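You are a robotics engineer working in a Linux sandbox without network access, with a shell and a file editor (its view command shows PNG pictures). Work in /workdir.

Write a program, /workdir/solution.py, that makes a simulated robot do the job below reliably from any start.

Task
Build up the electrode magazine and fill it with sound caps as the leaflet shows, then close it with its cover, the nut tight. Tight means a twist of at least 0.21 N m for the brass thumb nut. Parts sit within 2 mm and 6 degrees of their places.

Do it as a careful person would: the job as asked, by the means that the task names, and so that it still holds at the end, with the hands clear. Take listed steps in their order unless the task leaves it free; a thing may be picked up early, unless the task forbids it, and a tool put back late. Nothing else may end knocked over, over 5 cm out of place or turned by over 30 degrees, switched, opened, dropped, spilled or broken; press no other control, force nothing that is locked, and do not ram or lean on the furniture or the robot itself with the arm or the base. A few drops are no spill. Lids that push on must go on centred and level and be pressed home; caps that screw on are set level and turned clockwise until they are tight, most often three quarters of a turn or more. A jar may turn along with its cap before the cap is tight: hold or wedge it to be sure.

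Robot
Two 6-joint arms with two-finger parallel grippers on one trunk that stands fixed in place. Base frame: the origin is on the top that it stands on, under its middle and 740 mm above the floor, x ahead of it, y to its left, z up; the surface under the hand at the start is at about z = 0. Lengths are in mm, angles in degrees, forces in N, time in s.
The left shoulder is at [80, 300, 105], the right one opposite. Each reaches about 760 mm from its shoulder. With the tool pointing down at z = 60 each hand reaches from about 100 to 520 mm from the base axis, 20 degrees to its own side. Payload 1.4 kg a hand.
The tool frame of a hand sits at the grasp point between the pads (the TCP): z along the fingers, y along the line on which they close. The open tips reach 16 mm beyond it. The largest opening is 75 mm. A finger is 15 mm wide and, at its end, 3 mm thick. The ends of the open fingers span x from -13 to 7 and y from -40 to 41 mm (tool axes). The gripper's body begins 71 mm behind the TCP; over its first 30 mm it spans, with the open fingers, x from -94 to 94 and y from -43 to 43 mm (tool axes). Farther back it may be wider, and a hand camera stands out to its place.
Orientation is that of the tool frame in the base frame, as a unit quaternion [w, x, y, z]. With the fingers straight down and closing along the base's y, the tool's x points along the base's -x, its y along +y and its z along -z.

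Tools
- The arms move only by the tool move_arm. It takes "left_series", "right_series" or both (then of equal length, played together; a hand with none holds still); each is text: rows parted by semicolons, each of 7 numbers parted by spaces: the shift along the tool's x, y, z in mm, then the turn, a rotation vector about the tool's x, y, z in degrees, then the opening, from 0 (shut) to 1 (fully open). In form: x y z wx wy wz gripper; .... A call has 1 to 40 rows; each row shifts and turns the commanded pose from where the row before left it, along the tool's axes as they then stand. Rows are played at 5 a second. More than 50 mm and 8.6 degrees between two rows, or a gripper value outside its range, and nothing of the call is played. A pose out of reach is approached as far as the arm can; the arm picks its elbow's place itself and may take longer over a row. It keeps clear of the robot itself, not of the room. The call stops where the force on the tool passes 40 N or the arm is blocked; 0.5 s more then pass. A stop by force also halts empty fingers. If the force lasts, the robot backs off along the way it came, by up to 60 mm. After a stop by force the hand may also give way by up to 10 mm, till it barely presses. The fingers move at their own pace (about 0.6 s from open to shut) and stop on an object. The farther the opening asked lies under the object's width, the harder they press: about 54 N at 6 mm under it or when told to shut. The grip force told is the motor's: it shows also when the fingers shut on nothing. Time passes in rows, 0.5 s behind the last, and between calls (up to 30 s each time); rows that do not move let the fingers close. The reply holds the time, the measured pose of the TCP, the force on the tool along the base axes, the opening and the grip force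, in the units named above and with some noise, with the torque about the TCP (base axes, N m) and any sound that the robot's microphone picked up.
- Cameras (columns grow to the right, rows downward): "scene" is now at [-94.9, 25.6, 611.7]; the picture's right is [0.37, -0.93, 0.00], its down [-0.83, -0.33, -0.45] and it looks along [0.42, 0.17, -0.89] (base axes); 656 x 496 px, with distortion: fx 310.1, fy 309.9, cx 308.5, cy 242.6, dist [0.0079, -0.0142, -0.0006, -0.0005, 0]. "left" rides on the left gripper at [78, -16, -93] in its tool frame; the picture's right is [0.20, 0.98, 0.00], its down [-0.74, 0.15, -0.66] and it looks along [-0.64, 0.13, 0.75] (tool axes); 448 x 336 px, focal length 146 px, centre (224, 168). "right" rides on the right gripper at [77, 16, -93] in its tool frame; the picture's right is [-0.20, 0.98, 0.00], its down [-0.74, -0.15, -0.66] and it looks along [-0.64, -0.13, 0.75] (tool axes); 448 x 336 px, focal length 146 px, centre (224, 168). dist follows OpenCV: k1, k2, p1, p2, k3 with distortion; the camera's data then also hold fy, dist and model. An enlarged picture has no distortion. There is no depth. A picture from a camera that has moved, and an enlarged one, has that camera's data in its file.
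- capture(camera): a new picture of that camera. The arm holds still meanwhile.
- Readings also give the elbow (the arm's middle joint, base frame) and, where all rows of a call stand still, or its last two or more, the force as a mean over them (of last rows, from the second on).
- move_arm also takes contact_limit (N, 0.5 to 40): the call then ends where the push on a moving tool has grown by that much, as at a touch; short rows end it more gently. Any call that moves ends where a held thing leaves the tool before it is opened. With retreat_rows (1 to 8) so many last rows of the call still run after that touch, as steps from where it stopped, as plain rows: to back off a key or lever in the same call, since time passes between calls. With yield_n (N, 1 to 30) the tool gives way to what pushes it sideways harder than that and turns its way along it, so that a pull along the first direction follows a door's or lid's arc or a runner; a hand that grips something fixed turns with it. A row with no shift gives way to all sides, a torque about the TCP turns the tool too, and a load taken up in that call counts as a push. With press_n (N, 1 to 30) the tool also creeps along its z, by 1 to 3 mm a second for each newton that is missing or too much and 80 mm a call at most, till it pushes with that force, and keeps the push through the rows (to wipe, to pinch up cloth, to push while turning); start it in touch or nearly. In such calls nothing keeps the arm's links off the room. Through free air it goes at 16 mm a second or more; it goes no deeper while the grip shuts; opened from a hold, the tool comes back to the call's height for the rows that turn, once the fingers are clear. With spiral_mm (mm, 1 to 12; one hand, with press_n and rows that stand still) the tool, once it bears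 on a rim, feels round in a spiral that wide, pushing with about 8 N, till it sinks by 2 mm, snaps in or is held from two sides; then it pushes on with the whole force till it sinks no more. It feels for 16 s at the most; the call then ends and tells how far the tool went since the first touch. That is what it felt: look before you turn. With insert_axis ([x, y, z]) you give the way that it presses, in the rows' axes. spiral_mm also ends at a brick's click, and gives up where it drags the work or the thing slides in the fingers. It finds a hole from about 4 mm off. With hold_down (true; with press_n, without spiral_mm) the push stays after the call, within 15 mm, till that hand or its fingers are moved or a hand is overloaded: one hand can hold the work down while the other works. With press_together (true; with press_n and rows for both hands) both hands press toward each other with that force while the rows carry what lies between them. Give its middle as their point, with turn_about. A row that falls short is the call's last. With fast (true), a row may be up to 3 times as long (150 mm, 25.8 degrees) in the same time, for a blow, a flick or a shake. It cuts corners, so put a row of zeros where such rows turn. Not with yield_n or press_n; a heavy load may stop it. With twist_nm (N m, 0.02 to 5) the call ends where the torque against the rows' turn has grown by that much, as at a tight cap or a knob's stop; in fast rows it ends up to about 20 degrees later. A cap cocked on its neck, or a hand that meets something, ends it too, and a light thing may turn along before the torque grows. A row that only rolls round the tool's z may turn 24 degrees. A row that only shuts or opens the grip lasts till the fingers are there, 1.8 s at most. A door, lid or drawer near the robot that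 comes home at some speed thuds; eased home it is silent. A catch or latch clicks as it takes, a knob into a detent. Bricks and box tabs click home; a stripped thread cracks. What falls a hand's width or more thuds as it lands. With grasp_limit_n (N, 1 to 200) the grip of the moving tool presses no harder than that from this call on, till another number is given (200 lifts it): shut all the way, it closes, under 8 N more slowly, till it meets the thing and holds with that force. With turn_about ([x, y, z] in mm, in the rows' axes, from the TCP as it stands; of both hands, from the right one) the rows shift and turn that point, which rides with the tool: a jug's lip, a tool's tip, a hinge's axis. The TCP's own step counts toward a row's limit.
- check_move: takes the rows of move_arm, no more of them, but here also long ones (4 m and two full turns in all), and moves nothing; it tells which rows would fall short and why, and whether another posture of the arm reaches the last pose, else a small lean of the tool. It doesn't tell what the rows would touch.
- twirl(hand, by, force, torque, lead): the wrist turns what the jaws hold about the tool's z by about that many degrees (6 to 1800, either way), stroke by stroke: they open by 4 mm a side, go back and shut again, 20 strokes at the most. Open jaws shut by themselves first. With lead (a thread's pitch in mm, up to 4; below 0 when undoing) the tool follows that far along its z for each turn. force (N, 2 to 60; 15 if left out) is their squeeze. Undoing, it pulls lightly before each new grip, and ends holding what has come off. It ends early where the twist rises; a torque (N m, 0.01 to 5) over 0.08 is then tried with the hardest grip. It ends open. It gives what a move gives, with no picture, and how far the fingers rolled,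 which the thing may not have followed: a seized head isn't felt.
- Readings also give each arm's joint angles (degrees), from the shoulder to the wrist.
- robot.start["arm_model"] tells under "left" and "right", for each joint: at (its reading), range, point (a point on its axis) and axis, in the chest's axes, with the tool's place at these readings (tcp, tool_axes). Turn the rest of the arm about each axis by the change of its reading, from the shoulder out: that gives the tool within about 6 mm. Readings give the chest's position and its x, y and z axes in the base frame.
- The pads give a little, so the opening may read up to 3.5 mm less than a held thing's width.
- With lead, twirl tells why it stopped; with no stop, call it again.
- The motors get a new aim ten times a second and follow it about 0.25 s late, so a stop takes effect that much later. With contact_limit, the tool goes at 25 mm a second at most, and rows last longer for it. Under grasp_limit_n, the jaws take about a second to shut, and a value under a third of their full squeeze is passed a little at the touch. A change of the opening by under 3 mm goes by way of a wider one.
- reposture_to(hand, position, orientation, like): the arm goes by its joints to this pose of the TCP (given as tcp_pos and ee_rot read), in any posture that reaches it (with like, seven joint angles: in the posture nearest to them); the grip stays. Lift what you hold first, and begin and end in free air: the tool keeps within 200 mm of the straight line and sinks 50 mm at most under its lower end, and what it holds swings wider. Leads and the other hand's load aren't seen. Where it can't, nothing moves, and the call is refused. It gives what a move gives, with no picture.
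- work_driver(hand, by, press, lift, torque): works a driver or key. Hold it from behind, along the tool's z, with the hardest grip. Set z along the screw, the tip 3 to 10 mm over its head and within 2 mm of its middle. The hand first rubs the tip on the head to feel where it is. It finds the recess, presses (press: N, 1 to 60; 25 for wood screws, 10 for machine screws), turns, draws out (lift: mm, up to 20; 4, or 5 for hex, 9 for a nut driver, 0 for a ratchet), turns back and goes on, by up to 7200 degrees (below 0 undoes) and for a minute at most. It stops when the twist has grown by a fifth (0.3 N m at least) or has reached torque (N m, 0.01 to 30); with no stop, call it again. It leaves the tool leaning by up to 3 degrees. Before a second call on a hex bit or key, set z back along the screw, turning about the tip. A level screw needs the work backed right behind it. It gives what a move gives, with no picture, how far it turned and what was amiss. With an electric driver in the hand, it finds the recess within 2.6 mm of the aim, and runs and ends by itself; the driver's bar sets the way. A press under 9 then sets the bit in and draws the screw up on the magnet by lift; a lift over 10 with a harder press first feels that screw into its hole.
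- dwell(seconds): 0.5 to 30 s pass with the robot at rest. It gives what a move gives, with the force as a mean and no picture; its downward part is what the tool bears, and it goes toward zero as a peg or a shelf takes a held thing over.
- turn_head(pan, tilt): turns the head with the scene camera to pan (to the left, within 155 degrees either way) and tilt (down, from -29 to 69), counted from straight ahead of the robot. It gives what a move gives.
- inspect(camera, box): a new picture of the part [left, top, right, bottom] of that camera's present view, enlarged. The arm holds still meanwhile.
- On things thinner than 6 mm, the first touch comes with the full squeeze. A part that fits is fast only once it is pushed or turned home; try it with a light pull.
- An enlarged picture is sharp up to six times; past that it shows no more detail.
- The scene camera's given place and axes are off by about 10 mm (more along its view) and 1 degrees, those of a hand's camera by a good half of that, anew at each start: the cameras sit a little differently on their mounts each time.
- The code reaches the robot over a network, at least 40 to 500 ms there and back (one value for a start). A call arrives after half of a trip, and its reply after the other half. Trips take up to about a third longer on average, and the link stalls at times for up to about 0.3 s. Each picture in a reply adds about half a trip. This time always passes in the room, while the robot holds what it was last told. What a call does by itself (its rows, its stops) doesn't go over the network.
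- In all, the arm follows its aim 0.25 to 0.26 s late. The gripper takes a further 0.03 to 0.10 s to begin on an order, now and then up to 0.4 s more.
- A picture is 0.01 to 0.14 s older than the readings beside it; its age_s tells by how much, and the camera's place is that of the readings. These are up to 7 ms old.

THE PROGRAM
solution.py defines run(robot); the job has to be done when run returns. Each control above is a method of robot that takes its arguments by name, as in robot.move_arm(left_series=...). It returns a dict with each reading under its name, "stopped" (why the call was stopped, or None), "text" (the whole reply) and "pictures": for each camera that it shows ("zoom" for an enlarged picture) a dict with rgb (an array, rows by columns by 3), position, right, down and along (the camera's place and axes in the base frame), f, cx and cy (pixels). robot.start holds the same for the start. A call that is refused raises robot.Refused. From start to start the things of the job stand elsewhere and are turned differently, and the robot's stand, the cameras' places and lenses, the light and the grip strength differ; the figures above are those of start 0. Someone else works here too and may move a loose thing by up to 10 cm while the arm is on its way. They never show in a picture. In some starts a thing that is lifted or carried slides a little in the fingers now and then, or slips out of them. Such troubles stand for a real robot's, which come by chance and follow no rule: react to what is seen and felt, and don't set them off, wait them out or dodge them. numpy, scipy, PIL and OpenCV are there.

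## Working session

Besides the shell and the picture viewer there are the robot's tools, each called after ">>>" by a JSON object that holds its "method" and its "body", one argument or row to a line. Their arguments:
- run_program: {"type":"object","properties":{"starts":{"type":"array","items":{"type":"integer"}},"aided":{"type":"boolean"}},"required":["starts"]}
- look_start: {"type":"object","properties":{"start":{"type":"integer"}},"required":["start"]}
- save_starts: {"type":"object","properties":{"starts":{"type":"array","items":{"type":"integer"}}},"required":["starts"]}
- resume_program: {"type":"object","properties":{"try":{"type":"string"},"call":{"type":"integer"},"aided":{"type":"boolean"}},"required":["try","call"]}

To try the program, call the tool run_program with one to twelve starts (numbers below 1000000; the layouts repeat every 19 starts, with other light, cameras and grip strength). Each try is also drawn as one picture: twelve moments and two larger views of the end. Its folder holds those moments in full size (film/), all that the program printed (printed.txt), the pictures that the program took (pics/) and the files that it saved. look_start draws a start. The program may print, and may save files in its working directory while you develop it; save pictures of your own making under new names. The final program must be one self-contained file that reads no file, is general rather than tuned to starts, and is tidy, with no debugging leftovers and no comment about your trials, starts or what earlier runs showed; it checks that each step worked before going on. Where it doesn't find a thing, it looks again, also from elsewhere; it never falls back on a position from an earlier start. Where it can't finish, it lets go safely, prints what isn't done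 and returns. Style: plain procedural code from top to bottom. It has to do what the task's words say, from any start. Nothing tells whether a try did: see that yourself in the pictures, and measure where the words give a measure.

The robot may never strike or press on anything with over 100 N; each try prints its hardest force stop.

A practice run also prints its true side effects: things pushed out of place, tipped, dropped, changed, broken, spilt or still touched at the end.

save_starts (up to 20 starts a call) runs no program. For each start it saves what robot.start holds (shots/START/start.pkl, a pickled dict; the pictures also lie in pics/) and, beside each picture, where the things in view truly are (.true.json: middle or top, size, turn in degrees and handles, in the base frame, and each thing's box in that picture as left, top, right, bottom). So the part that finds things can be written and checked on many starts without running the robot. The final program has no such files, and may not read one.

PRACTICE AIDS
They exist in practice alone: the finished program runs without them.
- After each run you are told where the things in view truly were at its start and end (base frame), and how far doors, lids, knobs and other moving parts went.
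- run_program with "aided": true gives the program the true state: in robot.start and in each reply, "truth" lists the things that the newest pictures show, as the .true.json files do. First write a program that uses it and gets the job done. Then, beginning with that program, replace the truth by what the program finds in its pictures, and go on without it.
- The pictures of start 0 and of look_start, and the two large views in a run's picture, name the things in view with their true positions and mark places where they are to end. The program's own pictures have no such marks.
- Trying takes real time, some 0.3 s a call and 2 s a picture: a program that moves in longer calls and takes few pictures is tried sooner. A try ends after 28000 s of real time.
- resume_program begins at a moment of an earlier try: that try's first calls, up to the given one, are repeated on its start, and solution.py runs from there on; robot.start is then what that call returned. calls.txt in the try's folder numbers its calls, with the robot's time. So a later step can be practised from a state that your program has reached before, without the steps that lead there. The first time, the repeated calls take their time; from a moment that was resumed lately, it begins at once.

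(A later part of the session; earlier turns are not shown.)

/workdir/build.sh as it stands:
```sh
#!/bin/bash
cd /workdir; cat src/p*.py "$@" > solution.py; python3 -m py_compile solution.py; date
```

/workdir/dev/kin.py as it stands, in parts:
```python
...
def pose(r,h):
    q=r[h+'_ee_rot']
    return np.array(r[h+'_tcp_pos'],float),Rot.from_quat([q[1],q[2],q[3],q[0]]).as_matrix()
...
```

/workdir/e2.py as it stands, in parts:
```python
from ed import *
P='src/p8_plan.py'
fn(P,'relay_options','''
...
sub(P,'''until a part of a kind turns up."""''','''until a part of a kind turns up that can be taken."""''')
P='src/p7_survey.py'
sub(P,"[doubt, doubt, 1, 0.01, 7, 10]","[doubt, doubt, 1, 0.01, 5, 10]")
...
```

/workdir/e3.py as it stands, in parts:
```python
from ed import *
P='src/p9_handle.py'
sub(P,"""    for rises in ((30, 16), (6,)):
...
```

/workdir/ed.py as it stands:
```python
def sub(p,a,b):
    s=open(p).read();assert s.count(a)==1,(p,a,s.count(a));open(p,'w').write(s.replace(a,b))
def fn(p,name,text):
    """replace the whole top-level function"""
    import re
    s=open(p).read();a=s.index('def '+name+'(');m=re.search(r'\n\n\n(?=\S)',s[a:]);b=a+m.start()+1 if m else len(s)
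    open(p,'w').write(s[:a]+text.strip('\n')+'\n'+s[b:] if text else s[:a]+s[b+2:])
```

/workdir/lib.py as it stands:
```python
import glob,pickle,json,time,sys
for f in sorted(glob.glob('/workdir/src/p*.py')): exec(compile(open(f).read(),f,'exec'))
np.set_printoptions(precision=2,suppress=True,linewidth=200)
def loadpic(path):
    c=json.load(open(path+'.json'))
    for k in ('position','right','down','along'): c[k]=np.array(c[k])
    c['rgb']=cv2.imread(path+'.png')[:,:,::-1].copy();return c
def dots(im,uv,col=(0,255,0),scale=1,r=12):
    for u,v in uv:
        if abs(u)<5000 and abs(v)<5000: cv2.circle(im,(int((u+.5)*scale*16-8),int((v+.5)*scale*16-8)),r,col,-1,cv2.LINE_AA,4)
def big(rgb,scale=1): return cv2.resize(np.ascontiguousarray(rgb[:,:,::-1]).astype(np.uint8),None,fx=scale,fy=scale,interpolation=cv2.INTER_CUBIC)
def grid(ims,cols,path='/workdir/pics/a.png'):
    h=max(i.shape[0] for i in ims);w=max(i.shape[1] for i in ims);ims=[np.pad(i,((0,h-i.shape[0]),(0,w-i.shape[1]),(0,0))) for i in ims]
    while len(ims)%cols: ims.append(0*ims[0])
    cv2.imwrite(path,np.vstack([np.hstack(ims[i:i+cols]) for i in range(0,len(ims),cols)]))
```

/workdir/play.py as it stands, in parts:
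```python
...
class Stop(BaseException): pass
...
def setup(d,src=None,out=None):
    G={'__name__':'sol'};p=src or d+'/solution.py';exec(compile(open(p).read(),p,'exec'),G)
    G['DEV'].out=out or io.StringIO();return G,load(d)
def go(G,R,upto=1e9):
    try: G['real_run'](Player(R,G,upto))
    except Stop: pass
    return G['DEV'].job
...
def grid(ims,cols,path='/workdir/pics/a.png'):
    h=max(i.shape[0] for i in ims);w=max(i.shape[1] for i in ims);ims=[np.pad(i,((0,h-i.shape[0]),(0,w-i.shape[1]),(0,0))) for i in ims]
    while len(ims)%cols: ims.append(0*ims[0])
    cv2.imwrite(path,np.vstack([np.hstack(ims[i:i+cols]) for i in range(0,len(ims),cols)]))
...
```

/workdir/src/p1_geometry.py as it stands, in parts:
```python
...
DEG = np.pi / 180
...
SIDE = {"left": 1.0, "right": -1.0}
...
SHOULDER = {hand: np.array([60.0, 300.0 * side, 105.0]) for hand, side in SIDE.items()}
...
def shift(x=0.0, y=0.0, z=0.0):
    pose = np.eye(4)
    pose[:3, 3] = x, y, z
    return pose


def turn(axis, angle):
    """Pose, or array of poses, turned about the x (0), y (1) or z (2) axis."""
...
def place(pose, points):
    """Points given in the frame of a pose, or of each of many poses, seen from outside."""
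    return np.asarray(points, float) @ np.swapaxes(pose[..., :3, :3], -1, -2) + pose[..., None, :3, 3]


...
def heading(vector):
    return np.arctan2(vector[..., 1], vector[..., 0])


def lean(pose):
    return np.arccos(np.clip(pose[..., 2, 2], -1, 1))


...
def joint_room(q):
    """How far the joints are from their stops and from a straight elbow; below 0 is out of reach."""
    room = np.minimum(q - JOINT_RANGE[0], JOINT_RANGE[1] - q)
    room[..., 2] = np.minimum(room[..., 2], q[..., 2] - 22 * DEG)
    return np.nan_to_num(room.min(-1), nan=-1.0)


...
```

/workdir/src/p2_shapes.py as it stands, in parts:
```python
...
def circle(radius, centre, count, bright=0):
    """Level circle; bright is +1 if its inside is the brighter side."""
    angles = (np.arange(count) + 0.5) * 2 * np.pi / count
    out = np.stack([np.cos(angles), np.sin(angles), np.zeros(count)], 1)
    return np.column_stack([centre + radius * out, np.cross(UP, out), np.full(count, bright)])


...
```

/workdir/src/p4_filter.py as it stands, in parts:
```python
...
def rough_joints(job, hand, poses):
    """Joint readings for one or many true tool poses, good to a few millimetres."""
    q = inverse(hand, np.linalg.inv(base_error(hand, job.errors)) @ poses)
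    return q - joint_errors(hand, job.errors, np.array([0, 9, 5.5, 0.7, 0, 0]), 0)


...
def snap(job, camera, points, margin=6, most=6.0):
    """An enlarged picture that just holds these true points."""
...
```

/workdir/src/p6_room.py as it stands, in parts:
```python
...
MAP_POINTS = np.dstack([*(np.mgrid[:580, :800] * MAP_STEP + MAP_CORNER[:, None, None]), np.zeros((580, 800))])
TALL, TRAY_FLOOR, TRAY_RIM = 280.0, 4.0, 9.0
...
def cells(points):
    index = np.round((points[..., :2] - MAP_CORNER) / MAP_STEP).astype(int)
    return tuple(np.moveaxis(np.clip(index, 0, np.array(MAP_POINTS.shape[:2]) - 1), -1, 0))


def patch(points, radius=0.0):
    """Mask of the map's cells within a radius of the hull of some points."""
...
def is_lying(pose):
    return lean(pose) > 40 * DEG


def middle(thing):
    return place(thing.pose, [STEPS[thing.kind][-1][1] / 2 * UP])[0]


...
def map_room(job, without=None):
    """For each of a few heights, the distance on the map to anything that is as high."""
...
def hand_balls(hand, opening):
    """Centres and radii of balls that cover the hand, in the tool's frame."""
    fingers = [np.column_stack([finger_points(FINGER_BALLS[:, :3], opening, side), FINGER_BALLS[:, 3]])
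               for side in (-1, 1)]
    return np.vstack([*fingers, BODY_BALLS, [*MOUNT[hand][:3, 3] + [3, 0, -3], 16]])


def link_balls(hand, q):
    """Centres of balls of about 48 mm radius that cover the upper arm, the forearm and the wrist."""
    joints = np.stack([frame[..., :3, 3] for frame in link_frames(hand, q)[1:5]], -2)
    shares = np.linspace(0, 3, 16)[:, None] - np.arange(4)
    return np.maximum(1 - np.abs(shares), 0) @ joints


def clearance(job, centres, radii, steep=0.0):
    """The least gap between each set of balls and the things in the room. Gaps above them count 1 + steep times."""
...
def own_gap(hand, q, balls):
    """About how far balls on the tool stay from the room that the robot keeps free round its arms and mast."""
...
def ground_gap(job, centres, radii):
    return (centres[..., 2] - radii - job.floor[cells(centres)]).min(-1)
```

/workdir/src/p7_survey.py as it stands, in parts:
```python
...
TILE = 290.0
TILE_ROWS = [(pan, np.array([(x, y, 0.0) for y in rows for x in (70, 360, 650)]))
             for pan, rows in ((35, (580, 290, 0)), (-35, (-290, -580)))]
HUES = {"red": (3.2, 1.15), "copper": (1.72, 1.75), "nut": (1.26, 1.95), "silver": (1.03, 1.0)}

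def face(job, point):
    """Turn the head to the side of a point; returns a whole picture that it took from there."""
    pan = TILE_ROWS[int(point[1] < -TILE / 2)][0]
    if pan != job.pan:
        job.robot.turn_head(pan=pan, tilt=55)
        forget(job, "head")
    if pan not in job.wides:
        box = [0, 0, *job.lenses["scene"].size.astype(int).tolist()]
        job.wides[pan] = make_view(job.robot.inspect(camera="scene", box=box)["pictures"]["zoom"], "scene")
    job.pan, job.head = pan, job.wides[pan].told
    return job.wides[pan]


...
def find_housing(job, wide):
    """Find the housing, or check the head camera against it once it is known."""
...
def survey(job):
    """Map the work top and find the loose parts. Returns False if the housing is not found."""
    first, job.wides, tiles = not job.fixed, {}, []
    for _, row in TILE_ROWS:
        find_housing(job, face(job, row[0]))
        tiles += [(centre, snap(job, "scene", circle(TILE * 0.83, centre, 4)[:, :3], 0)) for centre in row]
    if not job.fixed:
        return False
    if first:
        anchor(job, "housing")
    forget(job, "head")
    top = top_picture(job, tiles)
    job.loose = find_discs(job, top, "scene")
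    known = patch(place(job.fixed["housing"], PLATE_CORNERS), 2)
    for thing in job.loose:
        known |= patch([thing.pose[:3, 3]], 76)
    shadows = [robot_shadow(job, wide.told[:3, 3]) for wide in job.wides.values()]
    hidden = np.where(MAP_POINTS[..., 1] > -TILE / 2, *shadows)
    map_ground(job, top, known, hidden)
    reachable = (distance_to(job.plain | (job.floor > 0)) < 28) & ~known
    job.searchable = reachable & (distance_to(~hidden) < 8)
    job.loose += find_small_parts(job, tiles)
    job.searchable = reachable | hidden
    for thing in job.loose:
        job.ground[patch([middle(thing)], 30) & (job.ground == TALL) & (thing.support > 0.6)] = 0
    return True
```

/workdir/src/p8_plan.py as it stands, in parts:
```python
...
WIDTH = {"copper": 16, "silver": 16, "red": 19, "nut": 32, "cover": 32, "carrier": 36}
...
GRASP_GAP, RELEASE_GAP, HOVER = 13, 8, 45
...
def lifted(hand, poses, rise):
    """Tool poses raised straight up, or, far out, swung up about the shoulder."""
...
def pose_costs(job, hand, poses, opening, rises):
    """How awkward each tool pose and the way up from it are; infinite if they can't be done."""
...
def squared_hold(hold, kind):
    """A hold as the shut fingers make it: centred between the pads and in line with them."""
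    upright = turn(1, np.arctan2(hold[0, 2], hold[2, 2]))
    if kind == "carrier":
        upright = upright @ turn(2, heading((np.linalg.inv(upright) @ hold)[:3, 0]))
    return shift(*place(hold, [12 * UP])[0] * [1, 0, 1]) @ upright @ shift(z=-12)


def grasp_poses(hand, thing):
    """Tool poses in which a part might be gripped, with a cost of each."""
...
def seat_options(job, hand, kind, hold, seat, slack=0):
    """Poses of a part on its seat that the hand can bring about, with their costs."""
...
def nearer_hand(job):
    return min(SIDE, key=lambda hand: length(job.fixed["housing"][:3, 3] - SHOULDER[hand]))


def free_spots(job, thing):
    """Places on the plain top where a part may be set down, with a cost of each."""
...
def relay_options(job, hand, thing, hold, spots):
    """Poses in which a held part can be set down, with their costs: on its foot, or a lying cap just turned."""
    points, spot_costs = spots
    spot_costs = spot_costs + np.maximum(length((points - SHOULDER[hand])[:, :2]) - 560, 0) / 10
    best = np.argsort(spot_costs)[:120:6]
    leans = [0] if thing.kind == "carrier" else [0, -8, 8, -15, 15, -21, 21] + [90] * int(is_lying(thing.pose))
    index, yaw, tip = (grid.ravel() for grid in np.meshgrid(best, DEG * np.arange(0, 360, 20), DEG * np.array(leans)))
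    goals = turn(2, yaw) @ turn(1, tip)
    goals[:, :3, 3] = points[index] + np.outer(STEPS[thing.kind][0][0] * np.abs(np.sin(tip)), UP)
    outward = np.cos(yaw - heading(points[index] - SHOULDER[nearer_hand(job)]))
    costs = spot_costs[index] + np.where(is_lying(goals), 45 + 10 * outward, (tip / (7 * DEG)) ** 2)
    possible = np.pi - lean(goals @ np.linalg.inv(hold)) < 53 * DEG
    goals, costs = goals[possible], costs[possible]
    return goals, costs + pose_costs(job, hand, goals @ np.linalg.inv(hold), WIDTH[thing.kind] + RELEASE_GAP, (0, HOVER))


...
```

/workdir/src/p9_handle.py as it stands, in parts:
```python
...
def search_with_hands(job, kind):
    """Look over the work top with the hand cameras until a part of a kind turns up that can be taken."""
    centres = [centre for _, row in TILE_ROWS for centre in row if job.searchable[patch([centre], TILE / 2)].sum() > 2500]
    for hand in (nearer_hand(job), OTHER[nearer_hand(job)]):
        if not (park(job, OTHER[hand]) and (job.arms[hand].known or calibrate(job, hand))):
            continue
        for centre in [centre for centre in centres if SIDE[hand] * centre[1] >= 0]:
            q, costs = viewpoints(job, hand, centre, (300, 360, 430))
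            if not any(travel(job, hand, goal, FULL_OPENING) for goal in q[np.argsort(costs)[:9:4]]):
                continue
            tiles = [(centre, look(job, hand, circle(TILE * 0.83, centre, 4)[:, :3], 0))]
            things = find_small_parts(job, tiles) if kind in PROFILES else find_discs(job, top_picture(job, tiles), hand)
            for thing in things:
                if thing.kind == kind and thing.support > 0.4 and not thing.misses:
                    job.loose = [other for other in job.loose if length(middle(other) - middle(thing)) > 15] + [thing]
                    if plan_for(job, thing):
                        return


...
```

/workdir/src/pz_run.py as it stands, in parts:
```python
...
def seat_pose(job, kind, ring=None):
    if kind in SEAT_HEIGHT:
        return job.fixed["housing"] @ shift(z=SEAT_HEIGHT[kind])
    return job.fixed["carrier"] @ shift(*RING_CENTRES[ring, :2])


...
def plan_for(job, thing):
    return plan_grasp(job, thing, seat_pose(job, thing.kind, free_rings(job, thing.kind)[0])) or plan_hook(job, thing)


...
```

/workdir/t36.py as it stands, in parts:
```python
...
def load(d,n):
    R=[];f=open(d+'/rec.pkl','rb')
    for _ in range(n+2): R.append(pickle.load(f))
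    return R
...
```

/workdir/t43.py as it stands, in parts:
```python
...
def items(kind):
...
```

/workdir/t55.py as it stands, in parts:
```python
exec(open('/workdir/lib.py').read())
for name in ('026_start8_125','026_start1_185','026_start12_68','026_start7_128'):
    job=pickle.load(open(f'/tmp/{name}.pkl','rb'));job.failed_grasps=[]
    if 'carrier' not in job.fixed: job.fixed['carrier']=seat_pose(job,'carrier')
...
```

```bash
cd /workdir; cat > t56.py <<'EOF'
exec(open('/workdir/lib.py').read())
def why(job,t):
    map_room(job,t);print(t.kind,middle(t),lean(t.pose)/DEG,heading(t.pose[:3,2])/DEG,'ground near',np.unique(job.ground[patch([middle(t)],40)]))
    for hand in SIDE:
        tools,_=grasp_poses(hand,t);op=WIDTH[t.kind]+GRASP_GAP;balls=hand_balls(hand,op)
        R=[]
        for rise in (0,15,45):
            tl=lifted(hand,tools,rise);q=rough_joints(job,hand,tl);ok=np.isfinite(q).all(1);q=np.nan_to_num(q);c=place(tl,balls[:,:3])
            R.append([np.where(ok,joint_room(q)/DEG,-99),clearance(job,c,balls[:,3]+3*(balls[:,3]>10),1.5),ground_gap(job,c,balls[:,3]+2*(balls[:,3]>10)),clearance(job,link_balls(hand,q)[:,5:],48),own_gap(hand,q,balls)+12])
        R=np.min(R,0).T
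        for i in np.argsort(-R.min(1))[:4]: print('  ',hand,R[i],'tilt',round((np.pi-lean(tools[i]))/DEG),(rough_joints(job,hand,tools[i])/DEG).round())
job=pickle.load(open('/tmp/026_start12_68.pkl','rb'));job.failed_grasps=[]
job.loose=[t for t in job.loose if t.kind!='red']
why(job,[t for t in job.loose if t.kind=='copper' and is_lying(t.pose)][0])
t=[t for t in job.loose if t.kind=='silver' and t.pose[0,3]<0][0];why(job,t)
im=np.zeros(job.ground.shape+(3,),np.uint8);im[job.plain]=(90,90,90);im[job.ground==TALL]=(0,0,200);im[job.ground==TRAY_RIM]=(200,100,0)
im[job.room[700]==0]=(0,200,200)
cv2.circle(im,tuple(int(v) for v in cells(middle(t))[::-1]),4,(0,255,0),-1)
cv2.imwrite('pics/a.png',im[::-1,::-1])
job=pickle.load(open('/tmp/026_start7_128.pkl','rb'));job.failed_grasps=[]
why(job,[t for t in job.loose if t.kind=='silver' and is_lying(t.pose)][0]);print(job.fixed['housing'][:3,3],heading(job.fixed['housing'][:3,0])/DEG)
EOF
python3 t56.py
```

```text
copper [462.92  80.8    8.66] 86.29945185929469 135.82272068901136 ground near [0.]
   left [ 15.89  16.07   3.8   97.6  160.21] tilt 10 [-29.  46.  64.  61.   3.  15.]
   left [  4.54  16.03   3.69  80.8  122.67] tilt 5 [-29.  52.  52.  71.   1.  15.]
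   left [ 25.38  -1.8    3.9  109.61 189.16] tilt 15 [-28.  40.  73.  52.   4.  15.]
   left [ 63.36  -8.21   4.17  56.5  251.93] tilt 40 [-25.  21. 111.  10.  12.  15.]
   right [-99.   -18.01   3.79  67.69 274.21] tilt 35 [ 57.  nan  nan  nan  34. -76.]
   right [-99.   -17.21   3.8   68.72 275.5 ] tilt 30 [ 56.  nan  nan  nan  29. -78.]
   right [-99.   -14.82   3.79  68.72 276.64] tilt 25 [ 55.  nan  nan  nan  25. -80.]
   right [-99.   -11.61   3.77  68.72 277.6 ] tilt 20 [ 54.  nan  nan  nan  20. -82.]
silver [-18.67 -75.95  11.01] 0.0044371954463642855 -82.33278250425525 ground near [  0. 280.]
   left [19.22 -4.    3.46 41.91 25.4 ] tilt 68 [-79.  38.  95.  55.  68.  51.]
   left [19.79 -4.    3.46 46.27 19.05] tilt 68 [-78.  28. 112.  25.  67.  27.]
   left [-1.77 -4.61  3.46 36.3  31.89] tilt 68 [-80.  49.  77.  81.  65.  72.]
   left [27.19 -6.    0.64 32.   13.11] tilt 61 [-81.  24. 112.  28.  60.  40.]
   right [19.   -4.    3.46 56.57 26.55] tilt 68 [ 69.   4. 145.  31. -68. -43.]
   right [ 9.64 -4.    3.46 53.9   7.73] tilt 68 [ 74.  23. 124.  67. -63. -80.]
   right [20.42 -4.    3.46 55.31 18.18] tilt 68 [ 71.  14. 134.  52. -67. -64.]
   right [23.09 -6.    2.01 49.87 25.24] tilt 64 [ 72.  -1. 146.  30. -64. -46.]
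silver [ 448.58 -271.76    8.64] 98.26697646485925 139.12793054078048 ground near [0. 9.]
   left [-47.78 -28.     4.09  20.19 210.37] tilt 35 [-59.  70.  35.  42. -10. 165.]
   left [-99.   -28.     4.09  63.47 279.04] tilt 30 [-59.  nan  nan  nan  -9. 164.]
   left [-99.   -26.     4.08  63.47 279.15] tilt 25 [-59.  nan  nan  nan  -7. 164.]
   left [-99.   -20.81   4.06  63.47 279.25] tilt 20 [-58.  nan  nan  nan  -6. 164.]
   right [ 28.16   6.94   4.19 111.32 221.99] tilt 15 [ 5. 28. 94. 49.  8. 44.]
   right [ 23.11   7.7    4.09 120.55 212.16] tilt 10 [ 3. 31. 88. 54.  4. 43.]
   right [ 17.91   6.65   3.98 120.3  200.1 ] tilt 5 [ 1. 35. 83. 60.  0. 42.]
   right [  6.63   6.42   3.93 112.25 168.81] tilt 5 [-1. 43. 71. 71. -6. 39.]
[ 391.03 -168.38    0.  ] -135.78348372731108
```

View /workdir/pics/a.png

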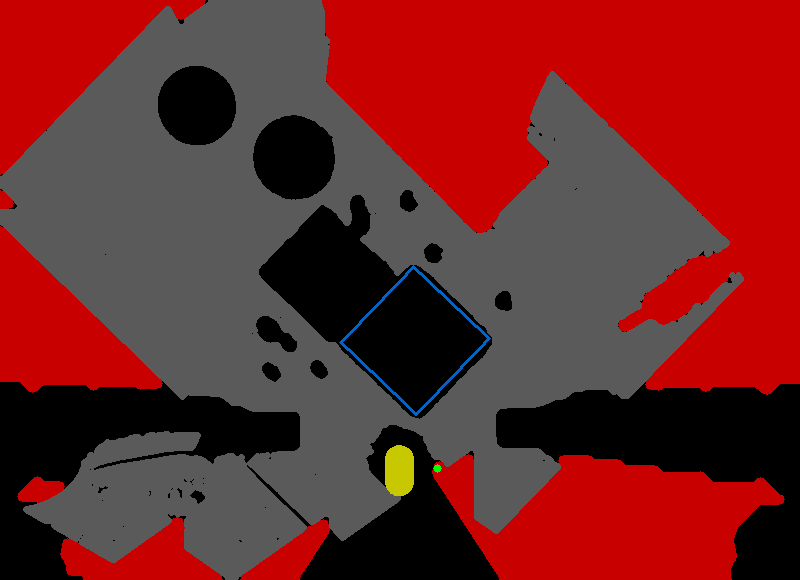

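```bash
cd /workdir; cat play.py; cat t22.py
```

```text
"""play.py RUNDIR : offline replay of a recorded try with the solution.py of that try (or SRC=path). Gives load(), PLAY."""
import pickle,cv2,numpy as np,sys,os,io
def load(d):
    R=[];f=open(d+'/rec.pkl','rb')
    while True:
        try: R.append(pickle.load(f))
        except Exception: break
    return R
def unpack(r):
    r=dict(r);r['pictures']={k:dict(p,rgb=cv2.imdecode(p['rgb'],1)) for k,p in r['pictures'].items()};return r
class Stop(BaseException): pass
class Player:
    class Refused(Exception): pass
    def __init__(s,R,G,upto=1e9): s.R=R;s.G=G;s.start=unpack(R[0][2]);s.i=0;s.upto=upto
    def __getattr__(s,name):
        def call(**k):
            s.i+=1
            if s.i>=len(s.R) or s.i>s.upto: raise Stop()
            n,kk,r=s.R[s.i]
            if n!=name: print('DIVERGED at',s.i,n,name);raise Stop()
            if isinstance(r,str): s.G['DEV'].n+=1;raise s.Refused(r)
            r=unpack(r);s.G['seen_reply'](name,k,r);return r
        return call
def setup(d,src=None,out=None):
    G={'__name__':'sol'};p=src or d+'/solution.py';exec(compile(open(p).read(),p,'exec'),G)
    G['DEV'].out=out or io.StringIO();return G,load(d)
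def go(G,R,upto=1e9):
    try: G['real_run'](Player(R,G,upto))
    except Stop: pass
    return G['DEV'].job
def overlay(G,store):
    """Keep (call number, view, outline, fits) of every search."""
    f=G['search']
    def g(view,outline,priors,*a,**k):
        r=f(view,outline,priors,*a,**k);store.append((G['DEV'].n,view,outline,priors,r));return r
    G['search']=g
def draw(G,item,scale=1,prior=False):
    n,view,outline,priors,fits=item
    im=cv2.resize(np.ascontiguousarray(np.clip(view.image*np.where(view.clear[...,None]>0,1,.7),0,255)[:,:,::-1]).astype(np.uint8),None,fx=scale,fy=scale,interpolation=cv2.INTER_CUBIC)
    for pose,col in ([(priors[0][0],(255,0,255))] if prior or not fits else [])+[(f.pose,(0,255,0)) for f in fits[:1]]:
        rows=G['visible_rows'](view,outline,pose)
        for u,v in G['projected'](view,rows,pose)[0]: cv2.circle(im,(int((u+.5)*scale*16-8),int((v+.5)*scale*16-8)),12,col,-1,cv2.LINE_AA,4)
    cv2.putText(im,f"{n} "+(f"{fits[0].support:.2f}" if fits else ''),(4,16),0,.5,(0,255,255),1,cv2.LINE_AA);return im
def grid(ims,cols,path='/workdir/pics/a.png'):
    h=max(i.shape[0] for i in ims);w=max(i.shape[1] for i in ims);ims=[np.pad(i,((0,h-i.shape[0]),(0,w-i.shape[1]),(0,0))) for i in ims]
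    while len(ims)%cols: ims.append(0*ims[0])
    cv2.imwrite(path,np.vstack([np.hstack(ims[i:i+cols]) for i in range(0,len(ims),cols)]))
if __name__=='__main__':
    # play.py RUN first last [cols] [scale]: overlays of the searches between these calls
    d='/workdir/runs/'+sys.argv[1];a,b=int(sys.argv[2]),int(sys.argv[3]);G,R=setup(d);S=[];overlay(G,S)
    try: go(G,R,b)
    except Exception as e: print('EXC',repr(e))
    S=[s for s in S if a<=s[0]<=b];print(len(S))
    grid([draw(G,s,float(sys.argv[5]) if len(sys.argv)>5 else 1) for s in S],int(sys.argv[4]) if len(sys.argv)>4 else 4)
exec(open('/workdir/lib.py').read());exec(open('replay.py').read())
from scipy.optimize import linear_sum_assignment
D={}
for s in map(int,sys.argv[1:]):
    L=pickle.load(open(f'runs/014_start{s}/log.pkl','rb'));R=Replay(L);job=new_job(R)
    for h in SIDE: job.arms[h].q=DEG*np.array([135*SIDE[h],18,72,78,0,0])
    t0=time.time();survey(job);T=[t for t in truths(L['truth']) if t['centre'][1]<650]
    X=np.array([t['centre'][:2] for t in T],float);P=np.array([middle(t)[:2] for t in job.loose]);Y=X
    for it in range(3):
        d=length(Y[:,None]-P)+100*np.array([[t['kind']!=u.kind for u in job.loose] for t in T]);i,j=linear_sum_assignment(np.minimum(d,60));m=d[i,j]<35;i,j=i[m],j[m]
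        a,b=X[i].mean(0),P[j].mean(0);w=np.angle(((P[j]-b)@[1,1j]*np.conj((X[i]-a)@[1,1j])).sum());Y=(X-a)@turn(2,w)[:2,:2].T+b
    print(s,f'{time.time()-t0:.0f}s maxerr',length(Y[i]-P[j]).max().round(1),'minsup',np.sort([job.loose[k].support for k in j])[:3],'missed',[(t['kind'],t['centre']) for k,t in enumerate(T) if k not in i],
      'extra',[(u.kind,P[k].round().tolist(),round(float(u.support),2)) for k,u in enumerate(job.loose) if k not in j and u.kind!="burnt"],sum(u.kind=="burnt" for u in job.loose),
      'lying',[(T[a]['kind'],T[a]['tilt'],round(lean(job.loose[b].pose)/DEG)) for a,b in zip(i,j) if T[a]['tilt'] or is_lying(job.loose[b].pose)])
    job.robot=job.wides=None;pickle.dump(job,open(f'/tmp/job{s}.pkl','wb'))
```

```bash
cd /workdir; cat > t57.py <<'EOF'
from play import *
# t57.py RUN : top picture with tall mask of the first survey
ims=[]
for run in sys.argv[1:]:
    G,R=setup('/workdir/runs/'+run);K={}
    f=G['map_ground']
    def g(job,top,known,hidden):
        f(job,top,known,hidden);K.update(top=top,known=known,hidden=hidden,job=job);raise Stop()
    G['map_ground']=g;go(G,R)
    job=K['job'];job.robot=job.wides=None;pickle.dump(K,open(f'/tmp/top_{run}.pkl','wb'))
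    im=K['top'][...,::-1].astype(np.uint8).copy()
    for m,c in ((job.ground==280,(0,0,255)),(K['hidden'],(255,255,0))):
        cv2.drawContours(im,cv2.findContours(m.astype(np.uint8),cv2.RETR_LIST,cv2.CHAIN_APPROX_NONE)[0],-1,c,1)
    ims.append(im[::-1,::-1])
grid(ims,2)
EOF
python3 t57.py 026_start12 026_start14
```

```text
(no output)
```

View /workdir/pics/a.png

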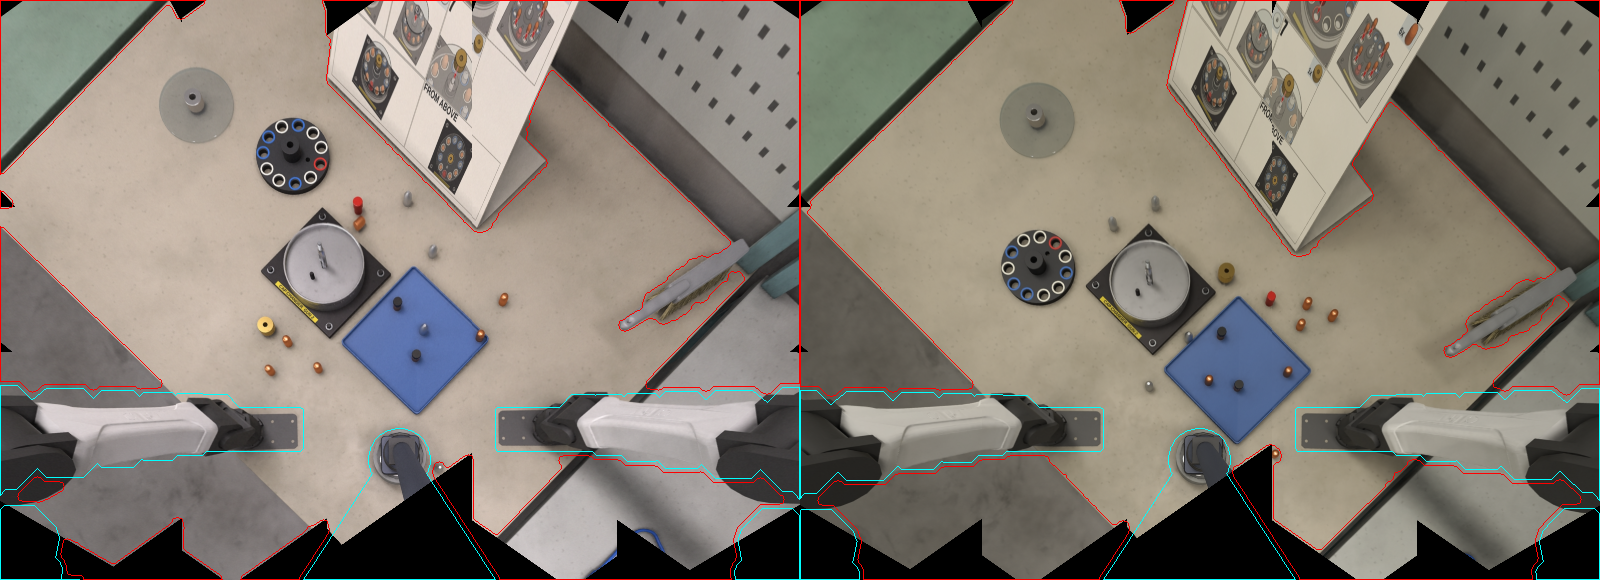

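```bash
cd /workdir; cat > e4.py <<'EOF'
from ed import *
P='src/p7_survey.py'
sub(P,"""TILE_ROWS = [(pan, np.array([(x, y, 0.0) for y in rows for x in (70, 360, 650)]))
             for pan, rows in ((35, (580, 290, 0)), (-35, (-290, -580)))]
""","""TILE_CENTRES = {hand: np.array([(x, side * y, 0.0) for y in (145, 435, 725) for x in (70, 360, 650)][:-1])
                for hand, side in SIDE.items()}
""")
sub(P,"pan = TILE_ROWS[int(point[1] < -TILE / 2)][0]","pan = 35 if point[1] > 0 else -35")
sub(P,"""    for _, row in TILE_ROWS:
        find_housing(job, face(job, row[0]))
        tiles += [(centre, snap(job, "scene", circle(TILE * 0.83, centre, 4)[:, :3], 0)) for centre in row]
""","""    for centres in TILE_CENTRES.values():
        find_housing(job, face(job, centres[0]))
        tiles += [(centre, snap(job, "scene", circle(TILE * 0.83, centre, 4)[:, :3], 0)) for centre in centres]
""")
sub(P,"hidden = np.where(MAP_POINTS[..., 1] > -TILE / 2, *shadows)","hidden = np.where(MAP_POINTS[..., 1] > 0, *shadows) | (top.max(2) == 0)")
sub(P,"(thing.support > 0.6)] = 0","(thing.support > 0.5)] = 0")
P='src/p9_handle.py'
sub(P,"""    centres = [centre for _, row in TILE_ROWS for centre in row if job.searchable[patch([centre], TILE / 2)].sum() > 2500]
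""","")
sub(P,"""        for centre in [centre for centre in centres if SIDE[hand] * centre[1] >= 0]:
""","""        for centre in [centre for centre in TILE_CENTRES[hand] if job.searchable[patch([centre], TILE / 2)].sum() > 2500]:
""")
EOF
python3 e4.py; cat > t58.py <<'EOF'
exec(open('/workdir/lib.py').read())
for name in ('026_start12_68','026_start7_128'):
    job=pickle.load(open(f'/tmp/{name}.pkl','rb'));job.failed_grasps=[]
    if 'carrier' not in job.fixed: job.fixed['carrier']=seat_pose(job,'carrier')
    job.loose=[t for t in job.loose if t.kind!='red']
    t=[t for t in job.loose if is_lying(t.pose)][0]
    print(plan_for(job,t) is not None)
    for hand in SIDE:
        tools,c=grasp_poses(hand,t);c=c+pose_costs(job,hand,tools,29,(0,15,45))
        for i in np.flatnonzero(c<np.inf):
            hold=squared_hold(np.linalg.inv(tools[i])@t.pose,t.kind);g,cc=relay_options(job,hand,t,hold,free_spots(job,t))
            tl=g[is_lying(g)][0]@np.linalg.inv(hold);b=hand_balls(hand,24)
            print(hand,c[i],len(g),cc.min(),(np.pi-lean(tl))/DEG,ground_gap(job,place(tl,b[:,:3]),b[:,3]))
job=pickle.load(open(f'/tmp/026_start12_68.pkl','rb'));job.failed_grasps=[];job.fixed['carrier']=seat_pose(job,'carrier')
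job.ground[patch([(-40,-100)],110)]=0
t=[t for t in job.loose if t.kind=='silver' and t.pose[0,3]<0][0]
hand,tool,op=plan_for(job,t);q=rough_joints(job,hand,tool);print(hand,(np.pi-lean(tool))/DEG,q/DEG,own_gap(hand,q,hand_balls(hand,op)))
EOF
python3 t58.py
```

```text
FalseTraceback (most recent call last):
  File "/workdir/t58.py", line 12, in <module>
    tl=g[is_lying(g)][0]@np.linalg.inv(hold);b=hand_balls(hand,24)
       ~~~~~~~~~~~~~~^^^
IndexError: index 0 is out of bounds for axis 0 with size 0
```

```bash
cd /workdir; python3 - <<'EOF'
from ed import *
P='src/p8_plan.py'
sub(P,"+ [90] * int(is_lying(thing.pose))","+ [-90, 90] * int(is_lying(thing.pose))")
sub(P,"outward = np.cos(yaw - heading(points[index] - SHOULDER[nearer_hand(job)]))","outward = np.sin(tip) * np.cos(yaw - heading(points[index] - SHOULDER[nearer_hand(job)]))")
EOF
python3 t58.py; cat > t59.py <<'EOF'
exec(open('/workdir/lib.py').read())
# for a lying cap at various radii and headings: what does the plan lead to?
job=pickle.load(open(f'/tmp/026_start8_125.pkl','rb'));job.failed_grasps=[]
job.loose=[];job.ground[:]=0;job.floor[:]=0
for r in (200,260,320,380,440,520,600):
    s=''
    for yaw in range(0,181,30):
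        t=SimpleNamespace(kind='silver',pose=shift(60+r*np.cos(-1.2),-300+r*np.sin(-1.2),8.3)@turn(2,-1.2+yaw*DEG)@turn(1,np.pi/2)@shift(z=-11))
        p=plan_for(job,t)
        if not p: s+='   none   ';continue
        hand,tool,op=p;hold=squared_hold(np.linalg.inv(tool)@t.pose,t.kind)
        on=seat_options(job,hand,t.kind,hold,seat_pose(job,t.kind,3))[1].min()
        g,c=relay_options(job,hand,t,hold,free_spots(job,t));i=np.argmin(c)
        s+=f' {hand[0]}{(np.pi-lean(tool))/DEG:2.0f}>'+('seat ' if on<np.inf else f'l{lean(g[i])/DEG:2.0f}  ')
    print(r,s)
EOF
python3 t59.py
```

```text
True
left 3.726196037872419 360 39.58667809598394 8.700548140705319 2.7981212599249616
left 2.3507964221252164 360 39.45290798574064 13.700548140705314 2.934125080169432
True
right 4.193122776149627 360 40.491822842737925 13.266976464859226 2.7024295370574105
right 3.5152924967706447 360 40.17920482494155 8.266976464859233 2.5870383402556243
right 3.1506310491236618 360 39.51539160513797 3.2669764648592388 3.4125205568191532
right 2.688487758946545 360 39.173632490249744 1.7330235351408065 3.963002441951703
right 2.771728487342623 360 39.05955219787555 6.733023535140801 4.003608099561754
right 10.897725636622308 360 38.977078543717504 11.733023535140719 4.025555203310956
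right 11.230939441962427 720 38.91735759247936 16.733023535140738 4.0286767224877735
right 31.000000000000004 [114.94 -22.55 148.24  25.86  12.86  22.32] 1.7477190188169516
200  r35>l 8   r35>l 8   r35>l 8   r35>l 8   r40>l 8   r40>l 8   r30>l15  
260  r20>l21   r30>l15   r35>l 8   r35>l 8   r40>l 8   r40>l 8   r40>l 8  
320  r 5>l90   r20>l21   r30>l15   r35>l 8   r40>l 8   r40>l 8   r40>l 8  
380  r 5>l90   r 5>l90   r20>l21   r40>l 8   r40>l 8   r40>l 8   r40>l 8  
440  r10>l90   r10>l90   r 5>l90   r40>l 8   r40>l 8   r40>l 8   r40>l 8  
520  r15>l90   r15>l90   r 5>l90     none    r40>l 8   r40>l 8   r40>l 8  
600  r35>l90   r40>l90     none      none    r35>l 8   r45>l 8   r45>l 8  
```

```bash
cd /workdir; ./build.sh dev/rec.py; python3 - <<'EOF'
import ast,builtins
src=open('/workdir/solution.py').read();t=ast.parse(src)
defs={n.name for n in ast.walk(t) if isinstance(n,(ast.FunctionDef,ast.ClassDef))}|{n.id for n in ast.walk(t) if isinstance(n,ast.Name) and isinstance(n.ctx,ast.Store)}|{a.arg for n in ast.walk(t) if isinstance(n,ast.arguments) for a in n.args+n.kwonlyargs+[x for x in (n.vararg,n.kwarg) if x]}|{(a.asname or a.name) for n in ast.walk(t) if isinstance(n,(ast.Import,ast.ImportFrom)) for a in n.names}|set(dir(builtins))
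print({n.id for n in ast.walk(t) if isinstance(n,ast.Name)}-defs)
exec(src,{})
EOF
```

```text
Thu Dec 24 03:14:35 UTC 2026
{'e'}
```

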